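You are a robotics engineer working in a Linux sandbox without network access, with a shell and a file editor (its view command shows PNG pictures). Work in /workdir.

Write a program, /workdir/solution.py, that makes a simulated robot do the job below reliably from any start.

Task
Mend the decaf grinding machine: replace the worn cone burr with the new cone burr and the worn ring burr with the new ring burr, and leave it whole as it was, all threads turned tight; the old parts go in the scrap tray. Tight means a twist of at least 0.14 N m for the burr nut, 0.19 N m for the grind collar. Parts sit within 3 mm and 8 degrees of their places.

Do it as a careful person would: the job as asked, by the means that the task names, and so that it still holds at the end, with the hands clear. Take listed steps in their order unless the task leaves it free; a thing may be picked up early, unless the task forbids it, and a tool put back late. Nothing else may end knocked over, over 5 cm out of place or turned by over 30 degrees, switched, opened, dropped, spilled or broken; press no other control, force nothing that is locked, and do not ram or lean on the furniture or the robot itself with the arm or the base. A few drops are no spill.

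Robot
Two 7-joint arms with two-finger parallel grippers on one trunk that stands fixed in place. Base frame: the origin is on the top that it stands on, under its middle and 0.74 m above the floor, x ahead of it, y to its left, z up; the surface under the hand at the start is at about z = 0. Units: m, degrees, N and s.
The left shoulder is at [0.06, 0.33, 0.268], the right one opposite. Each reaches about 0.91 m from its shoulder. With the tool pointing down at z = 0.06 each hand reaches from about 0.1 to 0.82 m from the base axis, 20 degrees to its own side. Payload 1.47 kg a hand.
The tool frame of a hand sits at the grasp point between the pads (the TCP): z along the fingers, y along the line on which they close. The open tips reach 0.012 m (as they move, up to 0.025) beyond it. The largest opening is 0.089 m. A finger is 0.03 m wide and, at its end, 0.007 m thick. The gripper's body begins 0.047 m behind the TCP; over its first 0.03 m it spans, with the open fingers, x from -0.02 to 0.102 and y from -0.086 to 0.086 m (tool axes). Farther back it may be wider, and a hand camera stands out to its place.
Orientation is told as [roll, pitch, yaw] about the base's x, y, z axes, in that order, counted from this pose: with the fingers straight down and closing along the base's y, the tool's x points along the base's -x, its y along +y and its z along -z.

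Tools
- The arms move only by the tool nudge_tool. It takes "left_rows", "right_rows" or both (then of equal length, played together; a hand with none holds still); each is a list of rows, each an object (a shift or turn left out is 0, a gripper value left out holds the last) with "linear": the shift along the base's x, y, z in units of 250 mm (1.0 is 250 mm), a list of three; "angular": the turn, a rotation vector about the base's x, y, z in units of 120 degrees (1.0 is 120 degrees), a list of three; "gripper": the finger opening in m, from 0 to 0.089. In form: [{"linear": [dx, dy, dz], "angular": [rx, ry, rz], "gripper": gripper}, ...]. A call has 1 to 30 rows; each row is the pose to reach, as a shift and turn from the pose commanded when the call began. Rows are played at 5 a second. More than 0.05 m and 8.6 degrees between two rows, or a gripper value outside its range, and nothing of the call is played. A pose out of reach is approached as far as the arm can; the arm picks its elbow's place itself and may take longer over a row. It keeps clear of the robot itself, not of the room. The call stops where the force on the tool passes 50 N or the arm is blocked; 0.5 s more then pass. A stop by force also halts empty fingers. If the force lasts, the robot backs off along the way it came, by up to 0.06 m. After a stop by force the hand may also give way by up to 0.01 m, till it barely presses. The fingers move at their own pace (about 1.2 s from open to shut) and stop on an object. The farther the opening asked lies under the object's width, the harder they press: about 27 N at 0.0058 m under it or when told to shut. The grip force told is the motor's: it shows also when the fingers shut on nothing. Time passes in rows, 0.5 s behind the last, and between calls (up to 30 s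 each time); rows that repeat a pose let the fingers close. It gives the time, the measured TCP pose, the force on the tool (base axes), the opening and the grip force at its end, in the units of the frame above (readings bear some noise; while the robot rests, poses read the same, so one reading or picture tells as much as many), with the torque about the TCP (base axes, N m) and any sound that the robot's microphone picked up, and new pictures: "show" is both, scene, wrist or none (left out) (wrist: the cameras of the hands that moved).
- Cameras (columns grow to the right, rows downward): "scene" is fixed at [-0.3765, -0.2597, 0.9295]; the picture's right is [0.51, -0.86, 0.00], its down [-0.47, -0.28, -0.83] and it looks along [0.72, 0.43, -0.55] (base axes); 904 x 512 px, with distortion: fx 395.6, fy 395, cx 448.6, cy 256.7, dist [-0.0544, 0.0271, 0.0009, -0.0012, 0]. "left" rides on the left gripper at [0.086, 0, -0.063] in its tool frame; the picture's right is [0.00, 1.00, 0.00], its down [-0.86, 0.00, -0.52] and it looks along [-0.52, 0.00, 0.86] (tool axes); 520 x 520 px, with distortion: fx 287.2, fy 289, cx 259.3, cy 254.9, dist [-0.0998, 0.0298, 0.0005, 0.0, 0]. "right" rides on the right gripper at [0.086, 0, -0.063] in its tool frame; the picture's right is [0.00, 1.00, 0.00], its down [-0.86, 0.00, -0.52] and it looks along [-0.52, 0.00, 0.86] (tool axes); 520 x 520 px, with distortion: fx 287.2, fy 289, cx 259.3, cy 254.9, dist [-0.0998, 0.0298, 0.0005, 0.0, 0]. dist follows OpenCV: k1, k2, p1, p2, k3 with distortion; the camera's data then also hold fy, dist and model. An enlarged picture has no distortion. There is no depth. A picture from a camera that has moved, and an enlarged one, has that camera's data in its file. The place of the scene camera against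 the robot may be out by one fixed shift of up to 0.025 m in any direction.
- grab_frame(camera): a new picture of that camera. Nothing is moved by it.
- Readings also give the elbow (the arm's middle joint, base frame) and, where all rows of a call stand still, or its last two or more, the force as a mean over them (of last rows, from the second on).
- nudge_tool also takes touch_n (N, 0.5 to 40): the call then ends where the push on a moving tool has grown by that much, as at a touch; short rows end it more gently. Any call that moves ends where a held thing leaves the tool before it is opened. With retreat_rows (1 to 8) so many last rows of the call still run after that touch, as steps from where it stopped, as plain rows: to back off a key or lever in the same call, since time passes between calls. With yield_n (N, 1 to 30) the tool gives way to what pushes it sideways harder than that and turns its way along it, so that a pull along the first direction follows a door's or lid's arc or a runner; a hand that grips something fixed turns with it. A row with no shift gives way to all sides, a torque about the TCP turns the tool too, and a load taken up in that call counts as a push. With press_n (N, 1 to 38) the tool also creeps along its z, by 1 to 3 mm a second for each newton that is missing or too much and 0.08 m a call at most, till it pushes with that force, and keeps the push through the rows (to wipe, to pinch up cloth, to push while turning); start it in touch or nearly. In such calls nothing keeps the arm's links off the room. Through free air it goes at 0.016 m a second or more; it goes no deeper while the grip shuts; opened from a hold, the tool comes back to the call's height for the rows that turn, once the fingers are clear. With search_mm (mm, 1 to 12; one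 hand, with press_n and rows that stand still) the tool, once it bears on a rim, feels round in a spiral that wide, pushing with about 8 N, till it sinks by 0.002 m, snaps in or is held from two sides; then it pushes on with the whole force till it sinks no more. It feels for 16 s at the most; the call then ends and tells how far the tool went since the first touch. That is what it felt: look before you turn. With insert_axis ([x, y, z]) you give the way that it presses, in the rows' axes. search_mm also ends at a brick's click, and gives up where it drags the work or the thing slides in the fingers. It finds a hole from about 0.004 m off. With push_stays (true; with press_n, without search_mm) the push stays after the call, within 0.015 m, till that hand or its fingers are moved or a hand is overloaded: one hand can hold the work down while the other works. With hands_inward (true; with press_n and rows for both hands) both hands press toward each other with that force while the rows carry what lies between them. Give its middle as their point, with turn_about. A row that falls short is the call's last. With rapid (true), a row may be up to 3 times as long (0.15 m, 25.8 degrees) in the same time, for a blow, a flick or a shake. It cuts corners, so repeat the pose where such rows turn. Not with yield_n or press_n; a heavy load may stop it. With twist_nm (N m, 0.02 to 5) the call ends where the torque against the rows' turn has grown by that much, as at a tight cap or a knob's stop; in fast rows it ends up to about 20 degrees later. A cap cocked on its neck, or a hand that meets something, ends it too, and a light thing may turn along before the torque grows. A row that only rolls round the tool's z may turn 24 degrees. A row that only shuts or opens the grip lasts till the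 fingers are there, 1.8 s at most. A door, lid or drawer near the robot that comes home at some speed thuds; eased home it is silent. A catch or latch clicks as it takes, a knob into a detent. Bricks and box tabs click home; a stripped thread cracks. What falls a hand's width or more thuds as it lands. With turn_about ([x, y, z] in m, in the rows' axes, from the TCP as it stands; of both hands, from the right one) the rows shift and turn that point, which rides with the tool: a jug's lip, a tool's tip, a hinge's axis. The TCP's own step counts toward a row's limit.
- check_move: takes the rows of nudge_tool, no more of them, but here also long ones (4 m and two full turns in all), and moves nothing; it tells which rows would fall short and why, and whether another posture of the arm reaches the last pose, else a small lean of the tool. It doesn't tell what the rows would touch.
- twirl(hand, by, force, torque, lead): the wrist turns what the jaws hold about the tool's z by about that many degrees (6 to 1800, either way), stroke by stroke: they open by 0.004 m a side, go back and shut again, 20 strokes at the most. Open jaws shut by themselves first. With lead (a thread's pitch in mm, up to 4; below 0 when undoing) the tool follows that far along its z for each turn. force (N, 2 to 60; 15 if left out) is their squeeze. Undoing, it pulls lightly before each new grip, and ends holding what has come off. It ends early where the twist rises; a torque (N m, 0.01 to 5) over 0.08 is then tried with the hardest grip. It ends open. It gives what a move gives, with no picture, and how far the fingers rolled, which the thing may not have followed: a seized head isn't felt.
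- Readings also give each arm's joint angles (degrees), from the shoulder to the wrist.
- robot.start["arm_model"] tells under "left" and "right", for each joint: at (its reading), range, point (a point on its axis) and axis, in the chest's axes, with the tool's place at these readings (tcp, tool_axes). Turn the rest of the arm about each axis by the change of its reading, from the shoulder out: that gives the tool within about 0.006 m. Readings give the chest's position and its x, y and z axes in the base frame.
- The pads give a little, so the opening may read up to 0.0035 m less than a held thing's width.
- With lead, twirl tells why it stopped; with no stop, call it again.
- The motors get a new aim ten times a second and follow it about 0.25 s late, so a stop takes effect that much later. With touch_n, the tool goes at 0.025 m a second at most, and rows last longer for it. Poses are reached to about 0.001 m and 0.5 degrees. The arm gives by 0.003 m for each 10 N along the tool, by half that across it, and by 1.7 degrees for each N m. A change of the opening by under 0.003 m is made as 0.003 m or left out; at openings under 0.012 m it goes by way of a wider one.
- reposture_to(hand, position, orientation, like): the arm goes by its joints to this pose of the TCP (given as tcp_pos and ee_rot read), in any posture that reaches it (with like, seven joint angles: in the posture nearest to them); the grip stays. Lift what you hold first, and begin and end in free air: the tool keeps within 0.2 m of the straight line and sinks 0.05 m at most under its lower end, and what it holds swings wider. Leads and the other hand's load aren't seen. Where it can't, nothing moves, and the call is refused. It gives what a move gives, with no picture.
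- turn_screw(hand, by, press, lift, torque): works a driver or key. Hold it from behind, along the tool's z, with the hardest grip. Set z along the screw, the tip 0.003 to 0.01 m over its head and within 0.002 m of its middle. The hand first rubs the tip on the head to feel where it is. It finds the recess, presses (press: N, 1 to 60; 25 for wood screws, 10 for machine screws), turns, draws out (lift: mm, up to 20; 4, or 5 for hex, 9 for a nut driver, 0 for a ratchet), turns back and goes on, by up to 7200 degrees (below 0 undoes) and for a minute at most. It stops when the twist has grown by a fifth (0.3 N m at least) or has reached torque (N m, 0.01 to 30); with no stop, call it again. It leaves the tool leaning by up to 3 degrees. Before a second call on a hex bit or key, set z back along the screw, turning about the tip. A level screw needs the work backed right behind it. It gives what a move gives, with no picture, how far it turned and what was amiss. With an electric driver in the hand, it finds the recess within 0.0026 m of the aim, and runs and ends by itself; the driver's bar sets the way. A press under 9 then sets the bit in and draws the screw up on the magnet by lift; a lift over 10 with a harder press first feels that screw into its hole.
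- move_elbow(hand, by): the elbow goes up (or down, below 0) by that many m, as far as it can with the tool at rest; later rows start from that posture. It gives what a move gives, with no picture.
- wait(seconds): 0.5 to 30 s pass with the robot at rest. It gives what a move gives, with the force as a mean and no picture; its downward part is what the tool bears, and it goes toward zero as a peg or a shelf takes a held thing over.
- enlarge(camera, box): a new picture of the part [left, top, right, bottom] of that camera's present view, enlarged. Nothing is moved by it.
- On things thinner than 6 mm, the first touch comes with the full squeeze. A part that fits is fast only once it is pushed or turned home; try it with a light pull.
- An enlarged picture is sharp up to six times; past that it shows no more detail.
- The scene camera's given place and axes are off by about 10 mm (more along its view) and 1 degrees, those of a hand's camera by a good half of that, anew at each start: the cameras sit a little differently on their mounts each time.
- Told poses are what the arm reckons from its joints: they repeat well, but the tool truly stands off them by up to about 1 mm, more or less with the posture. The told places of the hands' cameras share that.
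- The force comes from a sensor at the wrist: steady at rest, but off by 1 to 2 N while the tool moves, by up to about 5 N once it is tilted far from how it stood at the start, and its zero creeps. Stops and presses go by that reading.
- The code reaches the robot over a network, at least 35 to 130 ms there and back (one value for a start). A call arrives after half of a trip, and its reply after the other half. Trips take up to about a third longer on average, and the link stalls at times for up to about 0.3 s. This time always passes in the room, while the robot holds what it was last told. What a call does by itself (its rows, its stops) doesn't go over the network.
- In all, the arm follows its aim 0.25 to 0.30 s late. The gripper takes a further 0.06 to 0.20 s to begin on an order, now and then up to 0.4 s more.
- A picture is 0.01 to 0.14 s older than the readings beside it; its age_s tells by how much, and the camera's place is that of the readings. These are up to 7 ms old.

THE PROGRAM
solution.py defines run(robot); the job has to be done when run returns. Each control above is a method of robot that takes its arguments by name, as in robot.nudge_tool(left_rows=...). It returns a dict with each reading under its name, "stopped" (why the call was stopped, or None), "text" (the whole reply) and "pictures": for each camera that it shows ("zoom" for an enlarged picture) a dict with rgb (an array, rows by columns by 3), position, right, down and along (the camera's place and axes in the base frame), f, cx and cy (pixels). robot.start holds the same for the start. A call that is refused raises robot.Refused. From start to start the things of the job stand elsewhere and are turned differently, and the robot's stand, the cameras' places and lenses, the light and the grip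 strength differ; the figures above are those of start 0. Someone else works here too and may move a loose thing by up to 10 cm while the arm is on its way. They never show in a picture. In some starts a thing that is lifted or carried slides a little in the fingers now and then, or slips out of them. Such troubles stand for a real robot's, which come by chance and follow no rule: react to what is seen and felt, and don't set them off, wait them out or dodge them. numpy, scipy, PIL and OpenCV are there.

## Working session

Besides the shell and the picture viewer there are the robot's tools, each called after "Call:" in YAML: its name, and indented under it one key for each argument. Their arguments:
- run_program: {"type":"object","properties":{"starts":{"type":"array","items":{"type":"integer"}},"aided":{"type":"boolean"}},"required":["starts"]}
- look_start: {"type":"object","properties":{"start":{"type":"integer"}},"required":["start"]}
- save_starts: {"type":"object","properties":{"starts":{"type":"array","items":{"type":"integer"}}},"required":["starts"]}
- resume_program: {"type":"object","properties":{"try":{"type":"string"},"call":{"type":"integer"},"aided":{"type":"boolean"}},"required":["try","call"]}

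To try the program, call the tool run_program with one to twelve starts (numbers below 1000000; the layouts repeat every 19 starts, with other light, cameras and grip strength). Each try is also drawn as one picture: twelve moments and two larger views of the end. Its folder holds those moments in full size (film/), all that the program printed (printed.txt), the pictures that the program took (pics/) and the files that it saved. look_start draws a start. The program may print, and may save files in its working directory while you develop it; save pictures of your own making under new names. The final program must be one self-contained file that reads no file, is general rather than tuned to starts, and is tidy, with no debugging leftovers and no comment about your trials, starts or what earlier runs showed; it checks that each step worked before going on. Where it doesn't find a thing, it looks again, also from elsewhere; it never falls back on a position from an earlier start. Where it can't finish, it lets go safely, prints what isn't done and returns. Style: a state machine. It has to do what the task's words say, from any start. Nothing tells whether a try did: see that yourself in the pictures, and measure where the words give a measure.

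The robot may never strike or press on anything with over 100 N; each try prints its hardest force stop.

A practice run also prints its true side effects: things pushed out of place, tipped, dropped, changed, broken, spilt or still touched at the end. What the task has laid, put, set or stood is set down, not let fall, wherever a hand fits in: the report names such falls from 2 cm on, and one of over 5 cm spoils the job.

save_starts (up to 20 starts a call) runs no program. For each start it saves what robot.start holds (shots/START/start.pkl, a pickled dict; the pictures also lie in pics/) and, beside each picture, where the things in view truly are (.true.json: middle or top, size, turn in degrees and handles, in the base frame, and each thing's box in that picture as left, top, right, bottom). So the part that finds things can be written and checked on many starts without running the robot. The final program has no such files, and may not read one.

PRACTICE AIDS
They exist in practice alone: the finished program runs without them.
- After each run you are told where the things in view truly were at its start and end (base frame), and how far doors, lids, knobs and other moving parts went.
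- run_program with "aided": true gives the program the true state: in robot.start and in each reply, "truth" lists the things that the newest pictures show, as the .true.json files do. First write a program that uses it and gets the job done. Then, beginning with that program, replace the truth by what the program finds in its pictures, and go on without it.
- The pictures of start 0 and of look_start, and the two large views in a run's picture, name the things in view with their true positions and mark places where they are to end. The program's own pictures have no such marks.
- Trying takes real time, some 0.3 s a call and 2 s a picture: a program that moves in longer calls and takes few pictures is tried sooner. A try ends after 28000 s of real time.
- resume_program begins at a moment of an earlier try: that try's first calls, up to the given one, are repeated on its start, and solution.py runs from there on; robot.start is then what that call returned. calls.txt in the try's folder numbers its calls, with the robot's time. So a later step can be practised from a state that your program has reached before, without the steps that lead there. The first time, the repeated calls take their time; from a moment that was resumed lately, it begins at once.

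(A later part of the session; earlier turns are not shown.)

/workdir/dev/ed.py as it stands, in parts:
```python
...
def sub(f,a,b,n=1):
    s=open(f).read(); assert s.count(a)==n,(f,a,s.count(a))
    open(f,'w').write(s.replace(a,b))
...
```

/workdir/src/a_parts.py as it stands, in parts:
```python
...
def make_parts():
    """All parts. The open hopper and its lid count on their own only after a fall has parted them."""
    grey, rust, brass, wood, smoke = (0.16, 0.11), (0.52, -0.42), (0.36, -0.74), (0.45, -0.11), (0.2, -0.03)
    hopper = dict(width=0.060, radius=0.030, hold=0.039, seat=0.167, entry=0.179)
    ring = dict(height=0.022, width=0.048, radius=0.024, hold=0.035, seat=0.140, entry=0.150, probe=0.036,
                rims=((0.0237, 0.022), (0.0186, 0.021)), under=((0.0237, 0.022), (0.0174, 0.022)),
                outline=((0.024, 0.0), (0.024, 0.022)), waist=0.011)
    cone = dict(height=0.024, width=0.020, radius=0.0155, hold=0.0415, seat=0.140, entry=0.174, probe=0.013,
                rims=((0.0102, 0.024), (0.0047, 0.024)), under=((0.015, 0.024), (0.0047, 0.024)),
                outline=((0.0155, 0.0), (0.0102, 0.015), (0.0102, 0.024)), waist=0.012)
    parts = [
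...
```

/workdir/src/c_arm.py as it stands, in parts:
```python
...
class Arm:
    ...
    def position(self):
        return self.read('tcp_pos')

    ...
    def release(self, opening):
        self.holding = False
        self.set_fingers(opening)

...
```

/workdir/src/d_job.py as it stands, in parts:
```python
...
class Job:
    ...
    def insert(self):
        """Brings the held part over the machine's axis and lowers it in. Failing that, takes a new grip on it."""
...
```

```bash
cd /workdir && sed -n 1,400p src/d_job.py
```

```text
# ------------------------------------------------------------------------------ the job

class Job:
    """The state machine. Each state is a method that gives the next state, or None at the end."""

    def __init__(self, robot):
        self.robot = robot
        self.arms = {side: Arm(robot, side) for side in SIDE}
        self.parts = make_parts()
        self.map = TableMap()
        self.steps, self.undone = list(STEPS), []
        self.axis = None                    # of the machine's shaft
        self.part = self.side = self.goal = None        # of the present step
        self.arm = self.arms['right']       # the one at work
        self.hold = self.offset = 0.0       # how the part sits in the hand: under the TCP, and beside it
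        self.grip = Grip('rough', 0.0, 0.0)     # the last one taken
        self.first_seen = None              # the hold as the camera saw it at the grasp
        self.tries, self.bad_grips = Counter(), []

    def run(self):
        state = self.survey
        while state:
            try:
                state = state()
            except Dropped:
                state = self.recover
            except (Hindered, self.robot.Refused, ValueError) as error:
                print(f'Hindered: {error}')
                state = self.back_off
            except Failure as error:
                print(f'Stopped: {error}.')
                state = self.give_up

    def count(self, what, limit):
        """Counts a try within the present step, and ends the step when there have been too many."""
        tries = self.tries[what, self.steps[0]] = self.tries[what, self.steps[0]] + 1
        if tries > limit:
            raise Failure(f'could not {what}' + (f' the {self.part.name}' if self.goal else ''))
        return tries

    # -------------------------------------------------------------------------- places

    def fitted(self, name):
        return self.parts[name].place == 'machine'

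    @property
    def square(self):
        return self.grip.kind == 'square'

    @property
    def fell(self):
        """Whether the part has slipped out of the fingers in this step."""
        return self.tries['keep hold of', self.steps[0]] > 0

    @property
    def clear_z(self):
        """The height at which the hand may cross the table."""
        if self.fitted('hopper') or self.parts['hopper'].pose == 'unknown':
            return 0.31
        return max(TRAVEL_Z, 0.2 + self.hold) if self.arm.holding else TRAVEL_Z

    def use(self, side):
        """Makes a hand the working one, with the other out of its way."""
        if self.arm.side != side or self.arm.twisted:
            self.arm.stand_by(self.clear_z)
            self.arm, self.bad_grips = self.arms[side], []

    def other_parts(self):
        return [part for part in self.parts.values() if part is not self.part
                and part.place in ('loose', 'scrap') and part.xy is not None and part.pose != 'unknown']

    def yaws(self, xy):
        return self.arm.middle_yaw(xy) + np.linspace(-SWING, SWING, 21)

    def look_margin(self, xy, yaw, inward=0.012):
        """How well the hand can stand to look down on a place: within reach, and over the table."""
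        place = self.arm.under_camera(xy, yaw, inward)
        hand = hand_points(0.089, yaw, 0)
        ahead = place[..., 0] + hand[hand[:, 2] < 0.05, 0].max()
        return np.minimum(self.arm.reach_margin(place, self.clear_z, yaw), self.map.front + 0.03 - ahead)

    def look_yaws(self, xy, wish, inward=0.012):
        """Yaws for looking down on a place: the good ones first, and of those the nearest to a wish."""
        return sorted(self.yaws(xy),
                      key=lambda yaw: 1e-5 * abs(yaw - wish) - min(self.look_margin(xy, yaw, inward), 0.01))

    def room(self, points, yaw, lean):
        """The room round the open hand, for one place of the TCP or many. The end of its reach counts as a wall."""
        hand = points[..., None, :] + hand_points(self.part.opening, yaw, lean)
        wrist = points[..., :2] - 0.2 * tool_axes(yaw, lean)[:2, 2]
        return np.min([self.map.clearance(hand, self.other_parts()).min(-1), self.arm.reach_margin(wrist, 0.0) + 0.01,
                       self.arm.camera_margin(wrist, yaw) - 0.015], axis=0)

    def choose_grip(self):
        """The best way to grip the loose part, or None."""
        arm, part = self.arm, self.part
        worth = {'square': 0.03, 'foot': -1.0 if self.goal == 'scrap' else 0.06, 'rough': 0.0}
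        yaws = [(yaw, 0) for yaw in self.yaws(part.xy)]
        if part.heading is not None:
            yaws = [(bearing(part.heading) + turn + askew, askew) for turn in range(-540, 541, 90)
                    for askew in (-15, 0, 15)]
        options = []
        for yaw, askew in yaws:
            if abs(yaw - arm.middle_yaw(part.xy)) > SWING + 15:
                continue
            ease = 0.3 * min(self.look_margin(part.xy, yaw), 0.01) - 1e-5 * abs(yaw - arm.yaw) - 0.01 * bool(askew)
            for grip in part.grips(yaw):
                room = self.room(grip.point(part.xy, part.foot), yaw, grip.lean)
                if room > -0.003 and not any(grip.resembles(bad) for bad in self.bad_grips):
                    cost = 0.04 * (room < 0) + 0.5 * abs(grip.ahead) + 0.02 * bool(grip.lean) + 2e-4 * abs(grip.lean)
                    options.append((min(room, 0.02) + ease + worth[grip.kind] - cost, grip))
        for _, grip in sorted(options, key=lambda option: -option[0])[:60]:
            if arm.reaches(grip.point(part.xy, part.foot), grip.yaw, grip.lean, self.clear_z):
                return grip
        return None

    def choose_place(self, places, foot, least, turn=None):
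        """The place and the hand's stance that leave most room for the held part and the hand; or None.

        With a turn, there has to be room for the next grip too, with the hand level and turned that much farther.
        """
        arm = self.arm
        floor = self.map.clearance(at(places, foot), self.other_parts()) - self.part.radius - 0.012
        options = []
        for yaw in SIDE[arm.side] * np.arange(0, 450, 15.0):
            grip = Grip(self.grip.kind, yaw, self.hold, -self.offset, self.grip.lean)
            swing = yaw - arm.middle_yaw(places)
            open_ = (floor > least) & (np.abs(swing) <= SWING) & (np.abs(wrap(swing + (turn or 0))) <= SWING)
            if not open_.any() or any(grip.resembles(bad) for bad in self.bad_grips):
                continue
            spots = places[open_]
            rooms = [floor[open_], self.look_margin(spots, yaw) + 0.02,
                     self.room(grip.point(spots, foot), yaw, grip.lean)]
            if turn is not None:
                rooms.append(self.room(at(spots, foot + min(self.hold, self.part.hold)), yaw + turn, 0))
            room = np.min(rooms, axis=0)
            options.append((room.max(), spots[room.argmax()], grip))
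        for room, xy, grip in sorted(options, key=lambda option: -option[0]):
            if room > least and arm.reaches(grip.point(xy, foot), grip.yaw, grip.lean, self.clear_z):
                return xy, grip
        return None

    def parking_place(self):
        """A place on the table that was seen bare just now. A lying part is turned so that its foot can be gripped."""
        arm, part = self.arm, self.part
        places = self.map.POINTS[::3, ::3].reshape(-1, 2)
        places = places[np.all([hand.reach_margin(places, TRAVEL_Z) > 0.01 for hand in (arm, self.arms[self.side])]
                               + [tray.inside(places) < 0 for tray in self.map.trays.values()], axis=0)]
        turn = 0.0 if part.heading is None else bearing(part.heading) - self.grip.yaw
        for _ in range(6):
            choice = self.choose_place(places, 0.0, 0.0, turn) or self.choose_place(places, 0.0, -0.003)
            if not choice:
                break
            xy, grip = choice
            self.hover(xy, grip.yaw, 0.05)
            self.map.add(arm.look(), renew=(xy, part.radius + 0.02))
            if self.map.clearance(at(xy, 0.0), self.other_parts()) > part.radius + 0.005:
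                return xy, 0.0, grip
        raise Failure(f'there is no room on the table for the {part.name}')

    def scrap_place(self):
        """A free place toward one end of the scrap tray, which is looked for anew."""
        last = self.map.trays.get('scrap')
        for place in self.search_places(last.xy if last else [0.3, -0.3]):
            self.hover(place, self.arm.yaw, 0.07)
            tray = self.map.add(self.arm.look()).get('scrap')
            if tray:
                places = grid(tray.xy, 0.06, 0.004).reshape(-1, 2)
                places = places[(tray.inside(places) > 0) & (np.abs((places - tray.xy) @ tray.along) > 0.02)]
                choice = self.choose_place(places, TRAY_FLOOR, -0.008)
                if choice:
                    return choice[0], TRAY_FLOOR, choice[1]
        raise Failure('no place was found in the scrap tray')

    def search_places(self, xy):
        """That place, and then places all over the table that the arm reaches, the nearest first."""
        places = np.array([(x, y) for x in (0.13, 0.3) for y in np.linspace(-0.6, 0.6, 9)])
        places = sorted(places[self.arm.reach_margin(places, self.clear_z) > -0.04], key=lambda p: distance(p, xy))
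        return [np.asarray(xy)] + places

    # -------------------------------------------------------------------------- looking

    def hover(self, xy, wish, inward=0.012, low=False):
        """Brings the camera over a place, or as near to it as the arm reaches."""
        arm = self.arm
        home = np.array([0.28, 0.1 * SIDE[arm.side]])
        for yaw in self.look_yaws(xy, wish, inward):
            place, z = arm.under_camera(xy, yaw, inward), self.clear_z
            while arm.reach_margin(place, z) < -0.01:
                place = place + 0.05 * (home - place)
            if low and abs(yaw - wish) < 20 and z == TRAVEL_Z and self.room(at(place, 0.15), yaw, 0) > 0.01:
                z = 0.15
            if arm.reaches(at(place, z), yaw, 0, self.clear_z):
                arm.travel(at(place, z), yaw, self.clear_z)
                break

    def calibrate(self, arm):
        """Finds how the hand's camera sits on its mount, from views of the lid all round."""
        radius, z = self.parts['hopper'].pattern(self.parts['hopper'].seat)[0]
        sizes = [[(radius * scale, z)] for scale in np.arange(0.9, 1.12, 0.015)]
        pictures, sightings, misses = [], [], []
        for turn, high, aside in ((-110, 1, 0), (-110, 0, 0), (-40, 0, 0.02), (-20, 1, -0.035),
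                                  (20, 1, 0.035), (40, 0, -0.02), (110, 0, 0), (110, 1, 0)):
            yaw = arm.middle_yaw(self.axis) + turn
            place = arm.under_camera(self.axis, yaw, 0.02) + aside * hand_axes(yaw)[1]
            ceiling = np.sqrt(max(0.7 ** 2 - distance(place, SHOULDER[arm.side]) ** 2, 0))
            arm.move(at(place, np.clip(ceiling, 0.32, 0.46 if high else 0.32)), yaw, rest=1)
            view = arm.zoom(at(self.axis, z), 0.046)
            pictures.append(view.picture)
            rim = find_rim(view, sizes, self.axis, 0.022, band=0.001)
            if rim and rim.quality > 0.4:
                sightings.append((view.picture, rim))
                arm.mount, self.axis, misses = solve_mount(sightings, z, radius)
        for _ in range(2):
            rims = [find_rim(View(picture, arm.mount), [[(radius, z)]], self.axis, 0.003, band=0.001)
                    for picture in pictures]
            sightings = [(picture, rim) for picture, rim in zip(pictures, rims) if rim and rim.quality > 0.45]
            if len(sightings) < 7:
                return False
            arm.mount, self.axis, misses = solve_mount(sightings, z, radius)
        return max(misses) < 0.001

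    def machine_pattern(self):
        """The circles that the machine shows from above, as far as it is built."""
        hopper, collar, nut = (self.parts[name] for name in ('hopper', 'grind collar', 'burr nut'))
        if self.fitted('hopper') and self.fitted('hopper lid'):
            return hopper.pattern(hopper.foot)
        return [nut.pattern(nut.foot)[0] if self.fitted('burr nut') else SHAFT_TOP,
                collar.pattern(collar.foot)[0] if self.fitted('grind collar') else SEAT_RIM]

    def sight_machine(self, wish):
        """Measures the machine's axis with the working hand. Looks farther afield if it has been moved."""
        pattern = self.machine_pattern()
        for place in self.search_places(self.axis):
            self.hover(self.axis, wish)
            view = self.arm.zoom(at(self.axis, pattern[0][1]), 0.04)
            for circles in (pattern, pattern[::-1]):
                rim = find_rim(view, [circles], self.axis, 0.01)
                if rim and rim.quality > 0.6:
                    self.axis = rim.xy
                    return
            self.hover(place, wish, 0.07)
            view = self.arm.look()
            rim = find_rim(view, [pattern], place, 0.15)
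            if rim:
                self.axis = rim.xy
                self.map.add(view, renew=(self.axis, 0.13))
                self.map.place_machine(self.axis)
        raise Failure('the grinder was not found')

    def sight_outline(self, view, near, reach, avoid=()):
        """Looks for the loose part by its tint and outline, whichever way up it is."""
        part = self.part
        z = part.foot + part.radius
        points = grid(near, reach + part.radius + part.height, 0.001 if reach > 0.05 else 0.0005)
        allowed = within(points, near, reach, avoid) & (view.tint_share(part, points, z) > 0.08)
        return find_outline(part, self.map.strange(view, points, z, self.other_parts()), points, allowed)

    def sight_pose(self, view):
        """Which way up the loose part is, with its middle and the heading of its top; or None if it isn't seen."""
        part = self.part
        if part.pose == 'upright' or not part.outline:
            rim = find_rim(view, [part.pattern(part.foot)], part.xy, 0.01, least=0.55)
            return ('upright', rim.xy, None) if rim and rim.quality > 0.5 else None
        xy, heading = self.sight_outline(view, part.xy, 0.025) or (part.xy, None)
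        top, under = (find_rim(view, [part.pattern(part.foot, pose)], xy, 0.012, least=least)
                      for pose, least in (('upright', 0.68), ('inverted', 0.5)))
        if top and not (under and under.score > top.score):
            return 'upright', top.xy, None
        if under and under.score + 0.3 * under.quality > 0.82:
            return 'inverted', under.xy, None
        return None if heading is None else (part.toppled, xy, heading)

    def sight_part(self, wish):
        """Measures where a loose part is, on what, and which way up. Tells whether it is there."""
        part = self.part
        known, z = part.pose == 'upright', part.foot + part.rims[0][1]
        self.hover(part.xy, wish, low=known)
        view = self.arm.zoom(at(part.xy, z), part.radius + (0.016 if known else 0.04))
        around = part.xy + (part.radius + np.array([0.008, 0.01, 0.012]))[:, None, None] * circle(60)
        tint = view.tint(around, 0.0)
        part.foot = TRAY_FLOOR if (is_blue(*tint) | is_red(*tint)).mean() > 0.5 else 0.0
        seen = self.sight_pose(view)
        if not seen or view.tint_share(part, grid(seen[1], part.radius, 0.0005), z).max() < 0.08:
            return False
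        part.pose, part.xy, part.heading = seen
        return True

    def look_round(self):
        """Looks for the loose part with the working hand, first where it should be and then all over the table."""
        arm, part = self.arm, self.part
        avoid = [(other.xy, other.radius) for other in self.other_parts()]
        last, spares = part.xy, self.map.trays.get('spares')
        for place in self.search_places(last if last is not None else spares.xy if spares else [0.3, 0.33]):
            self.hover(place, arm.yaw, 0.07)
            self.map.add(arm.look())
            view = arm.zoom(at(place, 0.03), 0.13)
            rim = find_rim(view, [part.pattern(0.0), part.pattern(TRAY_FLOOR)], place, 0.115, avoid)
            outline = part.pose != 'upright' and part.outline and self.sight_outline(view, place, 0.115, avoid)
            for part.xy in ([outline[0]] if outline else []) + ([rim.xy] if rim else []):
                if self.sight_part(arm.yaw):
                    return True
        part.xy = last
        return False

    def seen_in_hand(self):
        """The height of the TCP over the held part's foot as the camera sees it, or None."""
        arm, part = self.arm, self.part
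        (radius, height), ahead = part.rims[0], hand_axes(arm.yaw)[0]
        top = arm.position[2] - part.hold + height
        xy = arm.position[:2] + self.offset * ahead
        view = arm.zoom(at(xy, top - 0.008), part.radius + 0.02)
        slides = np.arange(-0.003, height - part.hold + tip_reach(part.width) - 0.002, 0.0015)
        rim = find_rim(view, [[(radius, top - slide)] for slide in slides], xy, 0.008, least=0.35)
        if not rim:
            return None
        camera = view.position
        z = camera[2] - (camera[2] - rim.z) * ((camera[:2] - xy) @ ahead) / ((camera[:2] - rim.xy) @ ahead)
        return arm.position[2] - z + height

    def sight_held(self):
        """Measures whether the part has slid in the fingers. Tells whether it is still to be seen there."""
        if self.first_seen is None:
            return True
        seen = self.seen_in_hand() or self.seen_in_hand()
        if seen and abs(seen - self.first_seen) > 0.001 + 0.05 * self.part.radius:
            self.hold, self.first_seen = self.hold + seen - self.first_seen, seen
        return bool(seen)

    # -------------------------------------------------------------------------- handling

    def close_on(self, xy, grip, above, opening):
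        """Comes down round the part, by feel from the height `above` on, and grips it. Tells whether that worked."""
        arm, part = self.arm, self.part
        self.grip, self.first_seen = grip, None
        target = grip.point(xy, part.foot)
        if grip.lean or abs(grip.yaw - arm.yaw) > 20:
            arm.rise(self.clear_z)
        arm.go(at(target, min(arm.aim[2], self.clear_z)), grip.yaw, grip=opening)
        arm.set_lean(grip.lean)
        arm.go(at(target, min(above, arm.aim[2])), rest=1)
        narrow = part.place != 'machine' and self.room(target, grip.yaw, grip.lean) < 0.003
        if not arm.feel(target[2], push=4, step=0.002 if narrow else 0.004):
            arm.shut()
            self.hold = arm.position[2] - part.foot
            self.offset = float(hand_axes(grip.yaw)[0] @ (xy - arm.position[:2]))
            if self.square:
                self.first_seen = self.seen_in_hand()
                held = abs(arm.gap - part.width) < 0.004 and abs((self.first_seen or self.hold) - self.hold) < 0.004
            else:
                arm.held_gap = min(part.width, part.height)
                held = arm.held_gap - 0.003 < arm.gap < opening - 0.004
            if held:
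                return True
            arm.release(opening)
        arm.rise(self.clear_z)
        return False

    def put_down(self, xy, foot, grip):
        """Lowers the held part until it is borne, and lets go of it."""
        arm, part = self.arm, self.part
        doubt = 0.0 if self.square else 0.025
        self.grip = grip
        arm.travel(grip.point(xy, foot + 0.03 + 2 * doubt), grip.yaw, self.clear_z, grip.lean)
        self.sight_held()
        if not arm.feel(foot + self.hold + 0.004 + doubt, step=0.003):
            arm.feel(foot + 0.012, push=2)
        if arm.position[2] > foot + self.hold + 0.015 + doubt:
            raise Hindered(f'something is in the way of the {part.name}')
        arm.release(min(arm.gap + 0.014, 0.089))
        part.place, part.xy, part.foot = 'loose', xy, foot
        part.pose = 'upright' if self.square else 'unknown'
        arm.rise(self.clear_z)
        self.bad_grips.clear()

    def feel_in(self, middle):
        """Lowers the held part at and round a place until it sinks in. Tells whether it did."""
        arm, part = self.arm, self.part
        target = part.start or part.seat
        home = target + 0.4 * min(part.entry - target, 0.01)
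        places = list(middle + np.r_[[(0, 0)], 0.0009 * circle(6)[[0, 3, 1, 4, 2, 5]], 0.0019 * circle(11)])
        touches = []
        while places:
            arm.go(at(places.pop(0), part.entry + self.hold + 0.003), rest=2)
            for _ in range(2):
                arm.feel(target + part.hold - 0.004)
                if not home < arm.position[2] - self.hold < part.entry - 0.004:
                    break
            if arm.position[2] - self.hold < home:
                return True
            # Its foot can't be stopped above the entry: a higher touch shows that it has slid in the fingers.
            self.hold = max(self.hold, arm.position[2] - part.entry)
            touches = sorted(touches + [arm.position], key=lambda touch: touch[2])
            if touches[0][2] - self.hold < home:
                places.insert(0, touches.pop(0))
            arm.go(at(arm.aim, part.entry + self.hold + 0.003))
        return False

    def feel_top(self, above):
        """Feels by how much the part's top stands higher than when it is home; None if it isn't in the machine."""
```

```bash
cd /workdir && sed -n 400,790p src/d_job.py
```

```text
        """Feels by how much the part's top stands higher than when it is home; None if it isn't in the machine."""
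        arm, part = self.arm, self.part
        home = part.seat + part.height + tip_reach(part.probe)
        arm.go(at(self.axis, home + above))
        arm.set_fingers(part.probe)
        for _ in range(2):
            touched = arm.feel(home - 0.005)
            excess = arm.position[2] - home
            if excess < 0.002:
                break
        arm.rise(self.clear_z)
        return excess if touched and excess > -0.003 else None

    def centre(self):
        """Lets the hand go to where the gripped part has drawn it, so that it doesn't push the machine."""
        arm = self.arm
        closing = hand_axes(arm.yaw)[1]
        self.axis = self.axis + closing * (closing @ (arm.position[:2] - self.axis))
        if abs(closing @ arm.force[:2]) > 4:
            arm.go(at(arm.position, arm.aim[2]), rest=1)

    def regrip(self, yaw):
        """Takes a new grip on a part in the machine."""
        arm, part = self.arm, self.part
        arm.release(part.width + 0.012)
        arm.move(at(self.axis, part.foot + part.hold), yaw, turn=22, rest=1)
        self.hold, self.offset = part.hold, 0.0
        arm.shut()
        if abs(arm.gap - part.width) > 0.006:
            raise Dropped
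        self.centre()

    def stroke(self, yaw, turn=22, **options):
        """Turns the gripped part along its thread; a rising yaw undoes. Tells whether the twist stopped it."""
        arm, part = self.arm, self.part
        begin = arm.yaw
        foot = float(np.clip(part.foot + part.pitch * (yaw - begin) / 360, part.seat, part.start + 0.001))
        stopped = arm.move(arm.aim + [0, 0, foot - part.foot], yaw, turn=turn, **options) or ''
        part.foot += (foot - part.foot) * (arm.yaw - begin) / (yaw - begin)
        if stopped not in ('', 'out of reach') and 'torque grew' not in stopped:
            raise Hindered(f'the {part.name} would not turn: {stopped}')
        return 'torque grew' in stopped

    # -------------------------------------------------------------------------- states

    def survey(self):
        """Finds the grinder and the trays, calibrates both cameras and maps the bare table."""
        self.count('find the grinder', 3)
        self.axis = None
        pictures = {}
        for arm in self.arms.values():
            arm.stand_by(self.clear_z)
            pictures[arm] = [arm.look().picture]
        hopper = self.parts['hopper']
        for arm in self.arms.values():
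            side = SIDE[arm.side]
            for k, place in enumerate(([0.28, 0.17 * side], [0.26, -0.02 * side], [0.2, 0.3 * side])):
                if k and self.axis is not None:
                    break
                arm.go(at(place, 0.48), 180 * side)
                view = arm.look()
                pictures[arm].append(view.picture)
                if self.axis is None:
                    self.axis = find_lid(view, hopper.seat + hopper.rims[0][1])
            if self.axis is None or not self.calibrate(arm):
                arm.mount = np.zeros(6)
                arm.stand_by(self.clear_z)
                return self.survey
            pictures[arm].append(arm.look().picture)
            arm.stand_by(self.clear_z)
        for arm, taken in pictures.items():
            for picture in reversed(taken):
                self.map.add(View(picture, arm.mount, arm.white))
        self.map.place_machine(self.axis)
        return self.find_spares

    def find_spares(self):
        """Looks where the new burrs are, so that they are kept clear of and never taken for a part that fell."""
        self.use('left')
        for name in ('new ring burr', 'new cone burr'):
            self.part = self.parts[name]
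            self.look_round()
        return self.next_step

    def next_step(self):
        if not self.steps:
            return self.finish
        name, self.side, self.goal = self.steps[0]
        self.part = self.parts[name]
        self.use(self.side)
        self.bad_grips.clear()
        return self.fetch

    def step_done(self):
        self.steps.pop(0)
        return self.next_step

    def fetch(self):
        if self.part.place == 'machine':
            return self.grasp
        return self.search if self.part.xy is None or self.part.pose == 'unknown' else self.pick_up

    def search(self):
        """Looks for a loose part with both hands; if it was taken to stand upright, then also for it any way up."""
        part = self.part
        self.count('find', 8)
        for side in sorted(SIDE, key=lambda side: side != self.arm.side):
            self.use(side)
            if self.look_round():
                return self.pick_up
        if part.name == 'hopper':
            return self.find_pieces
        if part.pose == 'upright':
            part.pose = 'unknown'
            return self.search
        if not self.fell:
            raise Failure(f'the {part.name} was not found')
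        return self.grope

    def find_pieces(self):
        """The hopper isn't whole any more. It is put together again on the machine, and the step is taken up anew."""
        hopper, pieces = self.part, ('open hopper', 'hopper lid')
        self.count('put together', 2)
        for name in reversed(pieces):
            part = self.part = self.parts[name]
            part.place, part.pose, part.xy, part.foot = 'loose', 'unknown', hopper.xy, 0.0
            self.look_round()
        hopper.place, hopper.pose, hopper.foot = 'machine', 'upright', hopper.seat
        self.steps[:0] = [(name, self.side, 'machine') for name in pieces]
        return self.next_step

    def grope(self):
        """A part that fell may lie askew on top of the machine. Aims at its tint there, and takes it by feel."""
        self.use(self.side)
        arm, part = self.arm, self.part
        self.count('get back', 3)
        part.pose, part.heading, part.foot = 'unknown', None, MACHINE[1][3]
        points = grid(self.axis, 0.09, 0.001)
        on_top = np.any([box.inside(points) > 0 for box in self.map.machine[1:3]], axis=0)
        for turn in (0, 90, 45, -45):
            self.hover(self.axis, arm.yaw)
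            share = arm.zoom(at(self.axis, 0.16), 0.09).tint_share(part, points, 0.165) * on_top
            if share.max() < 0.1:
                break
            xy = points[share > 0.8 * share.max()].mean(0)
            yaw = arm.middle_yaw(xy) + (bearing(xy - self.axis) + turn - arm.middle_yaw(xy) + 90) % 180 - 90
            tips = SEAT_RIM[1] + 0.003 if distance(xy, self.axis) < 0.045 else part.foot + 0.003
            z = max(tips + tip_reach(part.width), part.entry + part.height - 0.04)
            grip = Grip('rough', yaw, z - part.foot)
            if self.close_on(xy, grip, z + part.height + 0.04, min(part.opening + 0.03, 0.089)):
                if not arm.feel(z + 0.03, push=6, step=0.002):
                    return self.lift
                arm.release(0.089)
        return self.search

    def pick_up(self):
        """Grips a loose part."""
        part = self.part
        self.count('pick up', 14)
        grip = self.choose_grip()
        if not grip:
            return self.make_room
        if part.pose == 'upright' and not self.sight_part(grip.yaw):
            return self.search
        above = grip.point(part.xy, part.top - grip.up + 0.035)
        roomy = not grip.lean and self.room(above, grip.yaw, 0) > 0.008
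        if self.close_on(part.xy, grip, above[2] if roomy else 0.2, part.opening):
            return self.lift
        self.bad_grips.append(grip)
        return self.pick_up if part.pose == 'upright' else self.search

    def make_room(self):
        """The hand can't get at the part. Moves a neighbour out of the way, or lets the other hand try."""
        self.count('get at', 5)
        for other in self.other_parts():
            if other.place == 'loose' and other.pose == 'upright' and distance(other.xy, self.part.xy) < 0.2:
                other.place = 'hand'
                grip, other.place = self.choose_grip(), 'loose'
                if grip:
                    self.steps.insert(0, (other.name, self.arm.side, 'loose'))
                    return self.next_step
        self.use(OTHER[self.arm.side])
        return self.pick_up

    def grasp(self):
        """Grips a part that is in the machine."""
        self.use(self.side)
        arm, part = self.arm, self.part
        if self.count('grasp', 9) % 3 == 0 and self.fell:
            part.place, part.pose = 'loose', 'unknown'
            return self.grope
        yaw = arm.swing(self.axis)[0] if part.pitch else self.look_yaws(self.axis, arm.yaw)[0]
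        self.sight_machine(yaw)
        held = self.close_on(self.axis, Grip('square', yaw, part.hold), part.top + 0.035, part.opening)
        return self.loosen if held else self.grasp

    def loosen(self):
        """Unscrews the gripped part, stroke by stroke, until it gives to a light pull, and draws it out."""
        arm, part = self.arm, self.part
        least, most = arm.swing(self.axis)
        self.centre()
        if part.pitch and part.foot >= part.start:
            # Caught at the very start of its thread, it can be turned back only after it has been turned in.
            self.regrip(most)
            self.stroke(least)
        while part.pitch and (part.foot < part.start - 1.5 * part.pitch or arm.is_fast()):
            self.count('unscrew', 40)
            if arm.yaw > least + 30:
                self.regrip(least)
            self.stroke(most)
        if part.pitch:
            self.first_seen = self.seen_in_hand()
        arm.holding = True
        if arm.feel(part.entry + self.hold + 0.003, push=min(4 + 2 * self.count('free', 8), 15), step=0.002):
            arm.go(at(arm.aim, part.foot + self.hold))
            self.regrip(least)
            return self.loosen
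        return self.lift

    def lift(self):
        """Raises the part to the carrying height, and sees that it has come along."""
        arm, part = self.arm, self.part
        arm.holding, part.place = True, 'hand'
        arm.rise(self.clear_z)
        if not self.sight_held() or self.square and self.hold > part.hold + 0.02:
            arm.feel(part.foot + self.hold, step=0.003)
            raise Dropped
        arm.rise(self.clear_z)
        self.bad_grips.clear()
        if self.grip.kind == 'foot':
            return self.turn_over
        return self.insert if self.goal == 'machine' and self.square and arm.side == self.side else self.set_down

    def turn_over(self):
        """Passes a part that is held by its foot to the other hand, which takes its top and so holds it upright."""
        giver, taker, part = self.arm, self.arms[OTHER[self.arm.side]], self.part
        self.count('turn over', 5)
        aside, short = np.array([0, SIDE[giver.side], 0]), tip_reach(part.width) + 0.001
        if part.pose == 'inverted':
            giver.face_other(tip_reach(giver.gap) + 0.001)
        else:
            giver.travel(MEETING + 0.016 * aside + [0, 0, self.hold - part.radius], 270 * aside[1], MEETING[2])
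        try:
            taker.face_other(short + part.height - part.waist + 0.01, part.opening)
            taker.move(MEETING - short * aside, step=0.002, touch_n=3)
            taker.shut()
            if part.width - 0.004 < taker.gap < part.opening - 0.004:
                giver.release(part.opening)
                self.arm, taker.holding, part.heading = taker, True, None
                self.hold, self.offset = part.waist + abs(taker.position[1]), 0.0
                self.grip = Grip('rough', taker.yaw, self.hold)
            else:
                taker.release(part.opening)
        finally:
            idle = self.arms[OTHER[self.arm.side]]
            idle.go(idle.aim + [0, 0.09 * SIDE[idle.side], 0])
            idle.stand_by(self.clear_z)
        self.arm.set_lean(0)
        return self.set_down

    def set_down(self):
        """Sets the held part in the scrap tray or on a bare place of the table, and looks how it has come to rest."""
        arm, part = self.arm, self.part
        self.count('set down', 10)
        self.put_down(*self.scrap_place() if self.goal == 'scrap' and arm.side == self.side else self.parking_place())
        if not self.sight_part(arm.yaw):
            return self.search
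        if self.goal == 'scrap':
            done = part.foot == TRAY_FLOOR and self.map.trays['scrap'].inside(part.xy) > 0.01
        else:
            done = self.goal == 'loose' and part.pose == 'upright'
        if done:
            part.place = self.goal
            return self.step_done
        self.use(self.side)
        return self.pick_up

    def insert(self):
        """Brings the held part over the machine's axis and lowers it in. Failing that, takes a new grip on it."""
        arm, part = self.arm, self.part
        self.count('insert', 6)
        yaw = arm.swing(self.axis)[1] if part.pitch else self.look_yaws(self.axis, arm.yaw)[0]
        self.sight_machine(yaw)
        middle = self.axis - self.offset * hand_axes(yaw)[0]
        arm.go(at(middle, arm.aim[2]), yaw)
        arm.go(at(middle, part.entry + self.hold + 0.02))
        self.sight_held()
        if self.feel_in(middle):
            return self.screw if part.pitch else self.let_go
        arm.rise(self.clear_z)
        return self.set_down

    def screw(self):
        """Starts the thread, makes sure that it has caught, runs the part down it and tightens it."""
        arm, part = self.arm, self.part
        least, most = arm.swing(self.axis)
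        twist = part.tight + 0.08
        part.foot = part.start
        arm.go(arm.position - [0, 0, 0.0005])
        self.stroke(least, turn=12)
        arm.holding, part.place = False, 'machine'
        caught = False
        while not caught or part.foot > part.seat + 1.3 * part.pitch:
            self.regrip(most)
            if self.stroke(least, twist_nm=twist + 0.1) and part.foot < part.start - part.pitch:
                break
            caught = caught or arm.is_fast()
            if not caught and part.foot < part.start - 2 * part.pitch:
                return self.lift
        stops = 0
        for _ in range(12):
            self.regrip(min(most, least + 230))
            stops = stops + 1 if self.stroke(max(least, arm.yaw - 170), turn=6, twist_nm=twist) else 0
            if stops == 2:
                return self.let_go
        return self.loosen

    def let_go(self):
        """Opens the hand and feels whether the part's top is as low as it is when the part is home."""
        part = self.part
        self.arm.release(part.opening)
        excess = self.feel_top(0.012)
        if excess is None:
            raise Dropped
        part.place, part.foot = 'machine', part.seat if excess < 0.002 else part.seat + excess
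        return self.step_done if excess < 0.002 else self.grasp

    def recover(self):
        """The part has left the fingers. Feels whether it is in the machine; if not, it has to be searched for."""
        arm, part = self.arm, self.part
        print(f'The {part.name} has slipped out of the fingers.')
        part.place, part.pose, part.xy, part.foot = 'loose', 'unknown', arm.position[:2], 0.0
        arm.release(part.opening)
        self.count('keep hold of', 5)
        if distance(part.xy, self.axis) < 0.12:
            arm.travel(at(self.axis, self.clear_z), self.look_yaws(self.axis, arm.yaw)[0], self.clear_z)
            excess = self.feel_top(0.04)
            foot = part.start or part.seat
            if excess is not None and part.seat + excess > foot + 0.002:
                return self.grope
            if excess is not None:
                part.place, part.pose, part.foot = 'machine', 'upright', foot
        return self.fetch

    def back_off(self):
        """A move was hindered. Goes up into free air and takes up the step again, in another way if it can."""
        arm = self.arm
        self.count('move freely with' if self.goal else 'move freely', 6)
        if not self.goal:
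            return self.survey
        self.bad_grips.append(self.grip)
        if arm.holding:
            arm.rise(self.clear_z)
            return self.set_down
        arm.release(self.part.opening)
        arm.rise(self.clear_z)
        return self.fetch

    def give_up(self):
        """The present step can't be done. Sets down what the hand holds; a lost worn part holds nothing else up."""
        arm, part = self.arm, self.part
        troubles = (Failure, Hindered, Dropped, self.robot.Refused)
        with suppress(*troubles):
            if arm.holding:
                self.put_down(*self.parking_place())
        with suppress(*troubles):
            if arm.holding:
                arm.feel(0.012, step=0.003)
        with suppress(*troubles):
            arm.release(min(arm.gap + 0.02, 0.089))
        last = 1 if self.goal == 'scrap' and part.place != 'machine' else len(self.steps)
        self.undone, self.steps = self.undone + self.steps[:last], self.steps[last:]
        return self.next_step

    def finish(self):
        for arm in self.arms.values():
            with suppress(Hindered, self.robot.Refused):
                arm.stand_by(self.clear_z)
        for name, _, goal in self.undone:
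            print('Not done:', GOALS[goal].format(name))
        if not self.undone:
            print('The grinder has its new burrs and is whole again.')


def run(robot):
    Job(robot).run()
```

```bash
cd /workdir && cat dev/mk.py dev/x_drop.py dev/sum.py dev/ed.py dev/pick.py; ls dev; ls runs 2>/dev/null | tail -5; ls | head -50
```

```text
import sys,glob,base64,os
os.chdir('/workdir')
src=''.join(open(f).read() for f in sorted(glob.glob('src/*.py')))
if sys.argv[1:]!=['final']:
    src+=open('dev/probe.py').read()
    for a in sys.argv[1:]:
        if a.endswith('.z'):
            _,n,st=os.path.basename(a)[:-2].split('_',2)
            src+=f"\nRESUME=({int(n)},{st!r},{base64.b64encode(open(a,'rb').read()).decode()!r})\n"
        else: src+='\n'+open(a).read()
open('solution.py','w').write(src); compile(src,'s','exec'); print('lines',src.count('\n'))
import random
P_DROP, NO_HOPPER = 0.35, True
DROP = {'left': None, 'rnd': None, 'n': Counter()}
_lift = Job.lift
def _lift2(j):
    if DROP['rnd'] is None: DROP['rnd'] = random.Random(int(j.axis[0] * 1e7) + j.robot.n)
    key = j.steps[0]; DROP['n'][key] += 1
    on = DROP['n'][key] == 1 and DROP['rnd'].random() < P_DROP and not (NO_HOPPER and j.part.name == 'hopper')
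    DROP['left'] = DROP['rnd'].uniform(0.0, 0.22) if on else None
    return _lift(j)
_lift2.__name__ = 'lift'; Job.lift = _lift2
_play = Arm.play
def _play2(arm, poses, grip=None, **options):
    if arm.holding and DROP['left'] is not None and not options:
        path = np.cumsum(np.linalg.norm(np.diff(np.r_[[arm.aim], poses[:, :3]], axis=0), axis=1))
        k = int(np.searchsorted(path, DROP['left']))
        if k < min(len(poses), 27):
            DROP['left'] = None
            rows = arm.rows(np.r_[poses, poses[-1:], poses[-1:]][:k + 3])
            for r in rows[k:]: r['gripper'] = min(arm.gap + 0.005, 0.089)
            arm.reading = arm.robot.nudge_tool(**{f'{arm.side}_rows': rows}); arm.sync()
            log('INJECT', JOB.part.name, JOB.goal, mm(poses[k, :3]))
            arm.holding = False; arm.set_fingers(arm.gap); raise Dropped
        DROP['left'] -= path[-1]
    return _play(arm, poses, grip, **options)
Arm.play = _play2
import sys,glob,re
for d in sorted(glob.glob(f'/workdir/runs/{sys.argv[1]}*'),key=lambda d:(d.split('_start')[0],int(re.findall(r'start(\d+)',d)[0]))):
    print('#####',d.split('/')[-1])
    try: L=open(d+'/log.txt').read().split('\n')
    except Exception as e: print(e); continue
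    on=False; out=[]
    for i,l in enumerate(L):
        if l.startswith(('INJECT','!!')) or 'Traceback' in l: on=True
        if 'place_machine' in l and len(sys.argv)>2: print(l)
        if on:
            if l.startswith('=='):
                m=re.match(r'== (\w+) (.*) ?\(after call (\d+)',l); 
                out.append(f'{m[1]}@{m[3]}')
                if m[1] in('let_go','finish') : on=False
            elif l.startswith('INJECT'): out.append('\n  '+l)
            elif l.startswith('!!'): out.append(('\n  NATURAL ' if 'Dropped' in l and not any(x.startswith('INJECT') for x in L[i-3:i]) else '')+l[:90].replace('!! Dropped ','DROP'))
            elif 'sight_part' in l:
                m=re.search(r'sight_part (\w+) (\S+) foot (\S+) (\w+) (?:\[true (\S+) tilt (\S+)\])?',l)
                out.append(f'[{m[1][0]} {m[4]} tilt {m[6]}'+(f' at {m[5]}' if m[1]!='True' else '')+']')
            elif 'choose_grip' in l: out.append('('+l.split('choose_grip ')[1]+')')
            if l.startswith('== grasp') and not any(x.startswith('!!') for x in L[i-8:i]): on=False
        if l.startswith('END'): out.append('\n  '+l[:200])
    print(' '.join(out))
A,B,C,D=[f'/workdir/src/{x}.py' for x in ('a_parts','b_vision','c_arm','d_job')]
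def sub(f,a,b,n=1):
    s=open(f).read(); assert s.count(a)==n,(f,a,s.count(a))
    open(f,'w').write(s.replace(a,b))
def method(f,name,new):
    """replaces a method or function"""
    import re
    s=open(f).read(); m=re.search(r'^( *)def %s\(.*?\n(?=\n\1(?:def |@|# --|class )|\n\n|\Z)'%name,s,re.S|re.M); assert m,name
    open(f,'w').write(s[:m.start()]+new.lstrip('\n')+s[m.end():])
# pick.py run tag size cols : zooms that precede log lines with the tag
import sys,glob,cv2,numpy as np,re
def zooms(run):
    fs=sorted(glob.glob(run+'/pics/*zoom.png')); out=[]; k=-1; st=''
    for l in open(run+'/log.txt'):
        if l.startswith('=='): st=l[3:].split('(')[0].strip()
        if re.match(r'  #\d+ enlarge',l): k+=1
        m=re.match(r'   \* (sight_\w+|seen_in_hand)',l)
        if m and 0<=k<len(fs): out.append((m.group(1),st,fs[k],l.strip()))
    return out
def sheet(items,size,cols,name='tmp/a.png'):
    ims=[]
    for im,t in items:
        im=cv2.resize(cv2.imread(im) if isinstance(im,str) else im,(size,size),interpolation=cv2.INTER_AREA); cv2.putText(im,t,(3,12),0,0.42,(0,255,255),1); ims.append(im)
    while len(ims)%cols: ims.append(ims[0]*0)
    cv2.imwrite('/workdir/'+name,np.vstack([np.hstack(ims[i:i+cols]) for i in range(0,len(ims),cols)]))
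if __name__=='__main__':
    items=[]
    for run in sorted(glob.glob(f'/workdir/runs/{sys.argv[1]}*')):
        items+=[(f,f.split('/')[-1][:3]+' '+st) for tag,st,f,l in zooms(run) if re.search(sys.argv[2],tag+' '+st)]
    sheet(items,int(sys.argv[3]),int(sys.argv[4]))
c1.py
c2.py
core0.py
data.py
e1.py
e2.py
e3.py
e4.py
ed.py
ins.py
lay.py
lib0.py
mk.py
mont.py
off.py
pick.py
probe.py
slips.py
sum.py
t1.py
t10.py
t11.py
t12.py
t13.py
t14.py
t2.py
t3.py
t4.py
t5.py
t6.py
t7.py
t8.py
t9.py
v.py
x1.py
x_drop.py
x_hand.py
036_start50
036_start51
036_start52
037_start45
039_start44
dev
pics
runs
shots
solution.py
src
start0
tmp
```

```bash
cd /workdir && cat dev/probe.py; ls -la runs/036_start45 | head -20; df -h /workdir | tail -1
```

```text
# ---- development wrapper
import builtins, pickle, traceback, time
TRUTH = {}
def log(*a):
    with open('log.txt', 'a') as f: builtins.print(*a, file=f)
def print(*a): log('PRINT', *a); builtins.print(*a)
def mm(v): return ','.join('%.1f' % (1000 * x) for x in np.ravel(v))
class Spy:
    def __init__(s, robot):
        s._r = robot; s.start = robot.start; s.Refused = robot.Refused; s.n = 0; s.t = 0; s.note(robot.start)
    def note(s, r):
        for t in (r.get('truth') or []): TRUTH[t['name']] = t
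    def __getattr__(s, name):
        def f(**kw):
            s.n += 1
            r = getattr(s._r, name)(**kw); s.note(r)
            h = kw.get('hand') or kw.get('camera') or ('left' if 'left_rows' in kw else 'right' if 'right_rows' in kw else (JOB.arm.side if JOB.arm else 'left'))
            if 'time_s' not in r:
                log(f'  #{s.n} {name} {h[0]}', r['text'][:150].replace('\n', ' ') if name == 'check_move' and 'every row' not in r['text'] else ''); return r
            s.t = r['time_s']
            std = ('time_s', 'left_', 'right_', 'chest', 'stops so far', 'head pan', 'stopped:')
            extra = [l[:130] for l in r['text'].split('\n') if not l.startswith(std) and 'joints allow' not in l and l != r['stopped']]
            opts = {k: v for k, v in kw.items() if not k.endswith('_rows') and k != 'hand'}
            g = lambda k: ','.join(str(x) for x in r[f'{h}_{k}'])
            st = (r['stopped'] or '').replace('the force on the tool changed by as much as was asked', 'TOUCH').split('; the commanded')[0][:90]
            log(f"  #{s.n} {s.t:.0f}s {'mv' if name == 'nudge_tool' else name} {h[0]} {opts or ''} p={mm(r[h + '_tcp_pos'])} r={g('ee_rot')} F={g('ft_force')} Tz={r[h + '_wrist_torque'][2]} g={r[h + '_finger_gap'] * 1000:.1f} J={','.join('%.0f' % a for a in r[h + '_joint angles'])}", st, *extra)
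            return r
        return f
def watch(owner, name, show):
    get, put = (owner.__getitem__, owner.__setitem__) if isinstance(owner, dict) else (lambda k: getattr(owner, k), lambda k, v: setattr(owner, k, v))
    try: old = get(name)
    except (KeyError, AttributeError): return
    def new(*a, **k):
        out = old(*a, **k)
        try: log('   *', name, show(out, *a))
        except Exception as e: log('   *', name, 'ERR', e)
        return out
    new.__name__ = name; put(name, new)
def true_of(name):
    t = TRUTH.get(name)
    return f"[true {mm(t['centre'])} tilt {t.get('tilt')}]" if t else ''
def show_rim(r): return 'None' if r is None else f'{mm(r.xy)} z={r.z * 1000:.0f} r={r.radius * 1000:.2f} q={r.quality:.2f} s={r.score:.2f}'
G = globals()
watch(Job, 'calibrate', lambda o, j, arm: f"{o} {arm.side} t={mm(arm.mount[:3])} w={np.round(np.degrees(arm.mount[3:]), 2)} axis={mm(j.axis)} {true_of('hopper lid')} miss={mm(LAST.get('miss', []))}")
LAST = {}
_sm = solve_mount
def solve_mount(*a):
    o = _sm(*a); LAST['miss'] = o[2]; return o
watch(G, 'find_rim', lambda o, *a: show_rim(o))
watch(Job, 'choose_place', lambda o, j, pl, foot, *a: o and f'{mm(o[0])} yaw {o[1].yaw} room {j.room(o[1].point(o[0], foot), o[1].yaw, o[1].lean) * 1000:.0f} {a}')
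watch(Job, 'choose_grip', lambda o, j: o and f'{j.arm.side[0]} {o.kind} yaw {o.yaw:.0f} lean {o.lean:.0f} ahead {o.ahead * 1000:.0f} room {j.room(o.point(j.part.xy, j.part.foot), o.yaw, o.lean) * 1000:.0f}')
watch(G, 'find_outline', lambda o, *a: o and (mm(o[0]), None if o[1] is None else round(np.degrees(np.arctan2(o[1][1], o[1][0])))))
watch(Job, 'sight_machine', lambda o, j, *a: f"{o} axis={mm(j.axis)} {true_of(j.part.name if j.part else '')}")
watch(Job, 'sight_part', lambda o, j, *a: f"{o} {mm(j.part.xy)} foot {j.part.foot} {j.part.pose} {true_of({'hopper': 'dose hopper', 'open hopper': 'dose hopper'}.get(j.part.name, j.part.name))}")
def show_held(o, j, *a):
    t = TRUTH.get({'hopper': 'dose hopper', 'open hopper': 'dose hopper'}.get(j.part.name, j.part.name)); s = ''
    if t:
        d = np.array(t['centre']) - j.arm.position; s = f"true x,y={mm(hand_axes(j.arm.yaw) @ d[:2])} hold={(j.arm.position[2] - t['foot_top_z'][0]) * 1000:.1f} tilt={t.get('tilt')}"
    return f"{j.part.name} {o} {s}"
watch(Job, 'seen_in_hand', lambda o, j: show_held(o and round(o * 1000, 1), j) + f' believed off={j.offset * 1000:.1f} hold={j.hold * 1000:.1f}')
watch(TableMap, 'place_machine', lambda o, m, a: f"heading {np.degrees(np.arctan2(*m.machine[0].along[::-1])):.0f} true {(TRUTH.get('decaf grinder') or {}).get('yaw', 0) - 90} front {m.front:.3f}")
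watch(Arm, 'is_fast', lambda o, a: o)
def wrap_state(name):
    old = getattr(Job, name, None)
    if not old: return
    def new(j):
        log(f"== {name} {j.part.name if j.part else ''} (after call {j.robot.n}, {j.robot.t:.0f}s)")
        if name in SNAP:
            keep = j.robot; j.robot = None
            for a in j.arms.values(): a.robot = None; a.reading = {k: v for k, v in a.reading.items() if k != 'pictures'}
            plain = lambda o: o.__dict__
            try:
                import io, zlib
                class P(pickle.Pickler):
                    def persistent_id(s, o): return o.__name__ if isinstance(o, type) and G.get(o.__name__) is o and o.__module__ == Job.__module__ else None
                b = io.BytesIO(); P(b, 2).dump(j); open(f'snap_{keep.n:03d}_{name}.z', 'wb').write(zlib.compress(b.getvalue()))
            except Exception as e: log('snap failed', e)
            j.robot = keep
            for a in j.arms.values(): a.robot = keep
        try: return old(j)
        except Exception as e:
            log('!!', type(e).__name__, e)
            if not isinstance(e, (Failure, Dropped, Hindered)): log(traceback.format_exc())
            raise
    new.__name__ = name; setattr(Job, name, new)
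SNAP = ('pick_up', 'grope', 'grasp', 'insert', 'recover', 'screw', 'search', 'set_down', 'loosen', 'turn_over', 'find_pieces')
for _n in ('survey', 'grasp', 'unscrew', 'lift', 'set_down', 'insert', 'screw', 'confirm', 'recover', 'search', 'finish', 'give_up', 'tighten', 'stand_up', 'inspect', 'loosen', 'let_go', 'back_off', 'pick_up', 'grope', 'make_room', 'find_spares', 'turn_over', 'find_pieces'): wrap_state(_n)
RESUME = None
def run(robot):
    global JOB
    spy = Spy(robot)
    if RESUME:
        import base64, io, zlib
        class U(pickle.Unpickler):
            def persistent_load(s, k): return G[k]
        JOB = U(io.BytesIO(zlib.decompress(base64.b64decode(RESUME[2])))).load(); JOB.robot = spy; spy.n = RESUME[0]
        for a in JOB.arms.values(): a.robot = spy
        JOB.survey = G['EXPERIMENT'](JOB) if 'EXPERIMENT' in G else getattr(JOB, RESUME[1])
    else:
        JOB = Job(spy)
    JOB.run()
    log('END', spy.t, JOB.undone); log('TRUTH', {k: v for k, v in TRUTH.items() if 'burr' in k or 'collar' in k or 'hopper' in k})
total 5388
drwxr-xr-x   4 agent agent    4096 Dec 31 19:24 .
drwxr-xr-x 101 agent agent    4096 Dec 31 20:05 ..
-rw-r--r--   1 agent agent   14995 Jan  1  1970 calls.txt
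drwxr-xr-x   2 agent agent    4096 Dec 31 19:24 film
-rw-r--r--   1 agent agent 1607953 Jan  1  1970 film.png
-rw-r--r--   1 agent agent   80991 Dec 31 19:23 log.txt
drwxr-xr-x   2 agent agent   12288 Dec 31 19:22 pics
-rw-r--r--   1 agent agent     248 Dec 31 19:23 printed.txt
-rw-r--r--   1 agent agent   75340 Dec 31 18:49 snap_060_grasp.z
-rw-r--r--   1 agent agent   75684 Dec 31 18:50 snap_068_loosen.z
-rw-r--r--   1 agent agent   75498 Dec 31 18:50 snap_071_set_down.z
-rw-r--r--   1 agent agent   75517 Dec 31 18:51 snap_086_grasp.z
-rw-r--r--   1 agent agent   75641 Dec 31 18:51 snap_095_loosen.z
-rw-r--r--   1 agent agent   75543 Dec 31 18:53 snap_116_set_down.z
-rw-r--r--   1 agent agent   79658 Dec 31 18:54 snap_135_grasp.z
-rw-r--r--   1 agent agent   79801 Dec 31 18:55 snap_143_loosen.z
-rw-r--r--   1 agent agent   79710 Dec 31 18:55 snap_146_set_down.z
-rw-r--r--   1 agent agent   80076 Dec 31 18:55 snap_156_set_down.z
-rw-r--r--   1 agent agent   77041 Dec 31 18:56 snap_172_grasp.z
/dev/vda        252G  4.0G   78G   5% /
```

```bash
cd /workdir && python3 - <<'E'
import sys; sys.path.insert(0,'dev')
from ed import *
sub(A,"(0.45, -0.11), (0.2, -0.03)","(0.45, -0.11), (0.25, -0.05)")
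sub(D,"""        self.steps[:0] = [(name, self.side, 'machine') for name in pieces]
""","""        self.steps[:self.goal == 'machine'] = [(name, self.side, 'machine') for name in pieces]
""")
sub(D,'''"""The hopper isn't whole any more. It is put together again on the machine, and the step is taken up anew."""''','''"""The hopper isn't whole any more. It is put together on the machine, and then taken off again if need be."""''')
sub(D,"""        part.place, part.xy, part.foot = 'loose', xy, foot
        part.pose = 'upright' if self.square else 'unknown'
""","""        part.place, part.xy, part.foot, part.heading = 'loose', xy, foot, None
        part.pose = 'upright' if self.square else 'unknown'
""")
sub(D,"""        part.place, part.pose, part.xy, part.foot = 'loose', 'unknown', arm.position[:2], 0.0
        arm.release(part.opening)""","""        part.place, part.pose, part.xy, part.foot, part.heading = 'loose', 'unknown', arm.position[:2], 0.0, None
        arm.release(part.opening)""")
E
python3 dev/mk.py
```

```text
lines 1634
```

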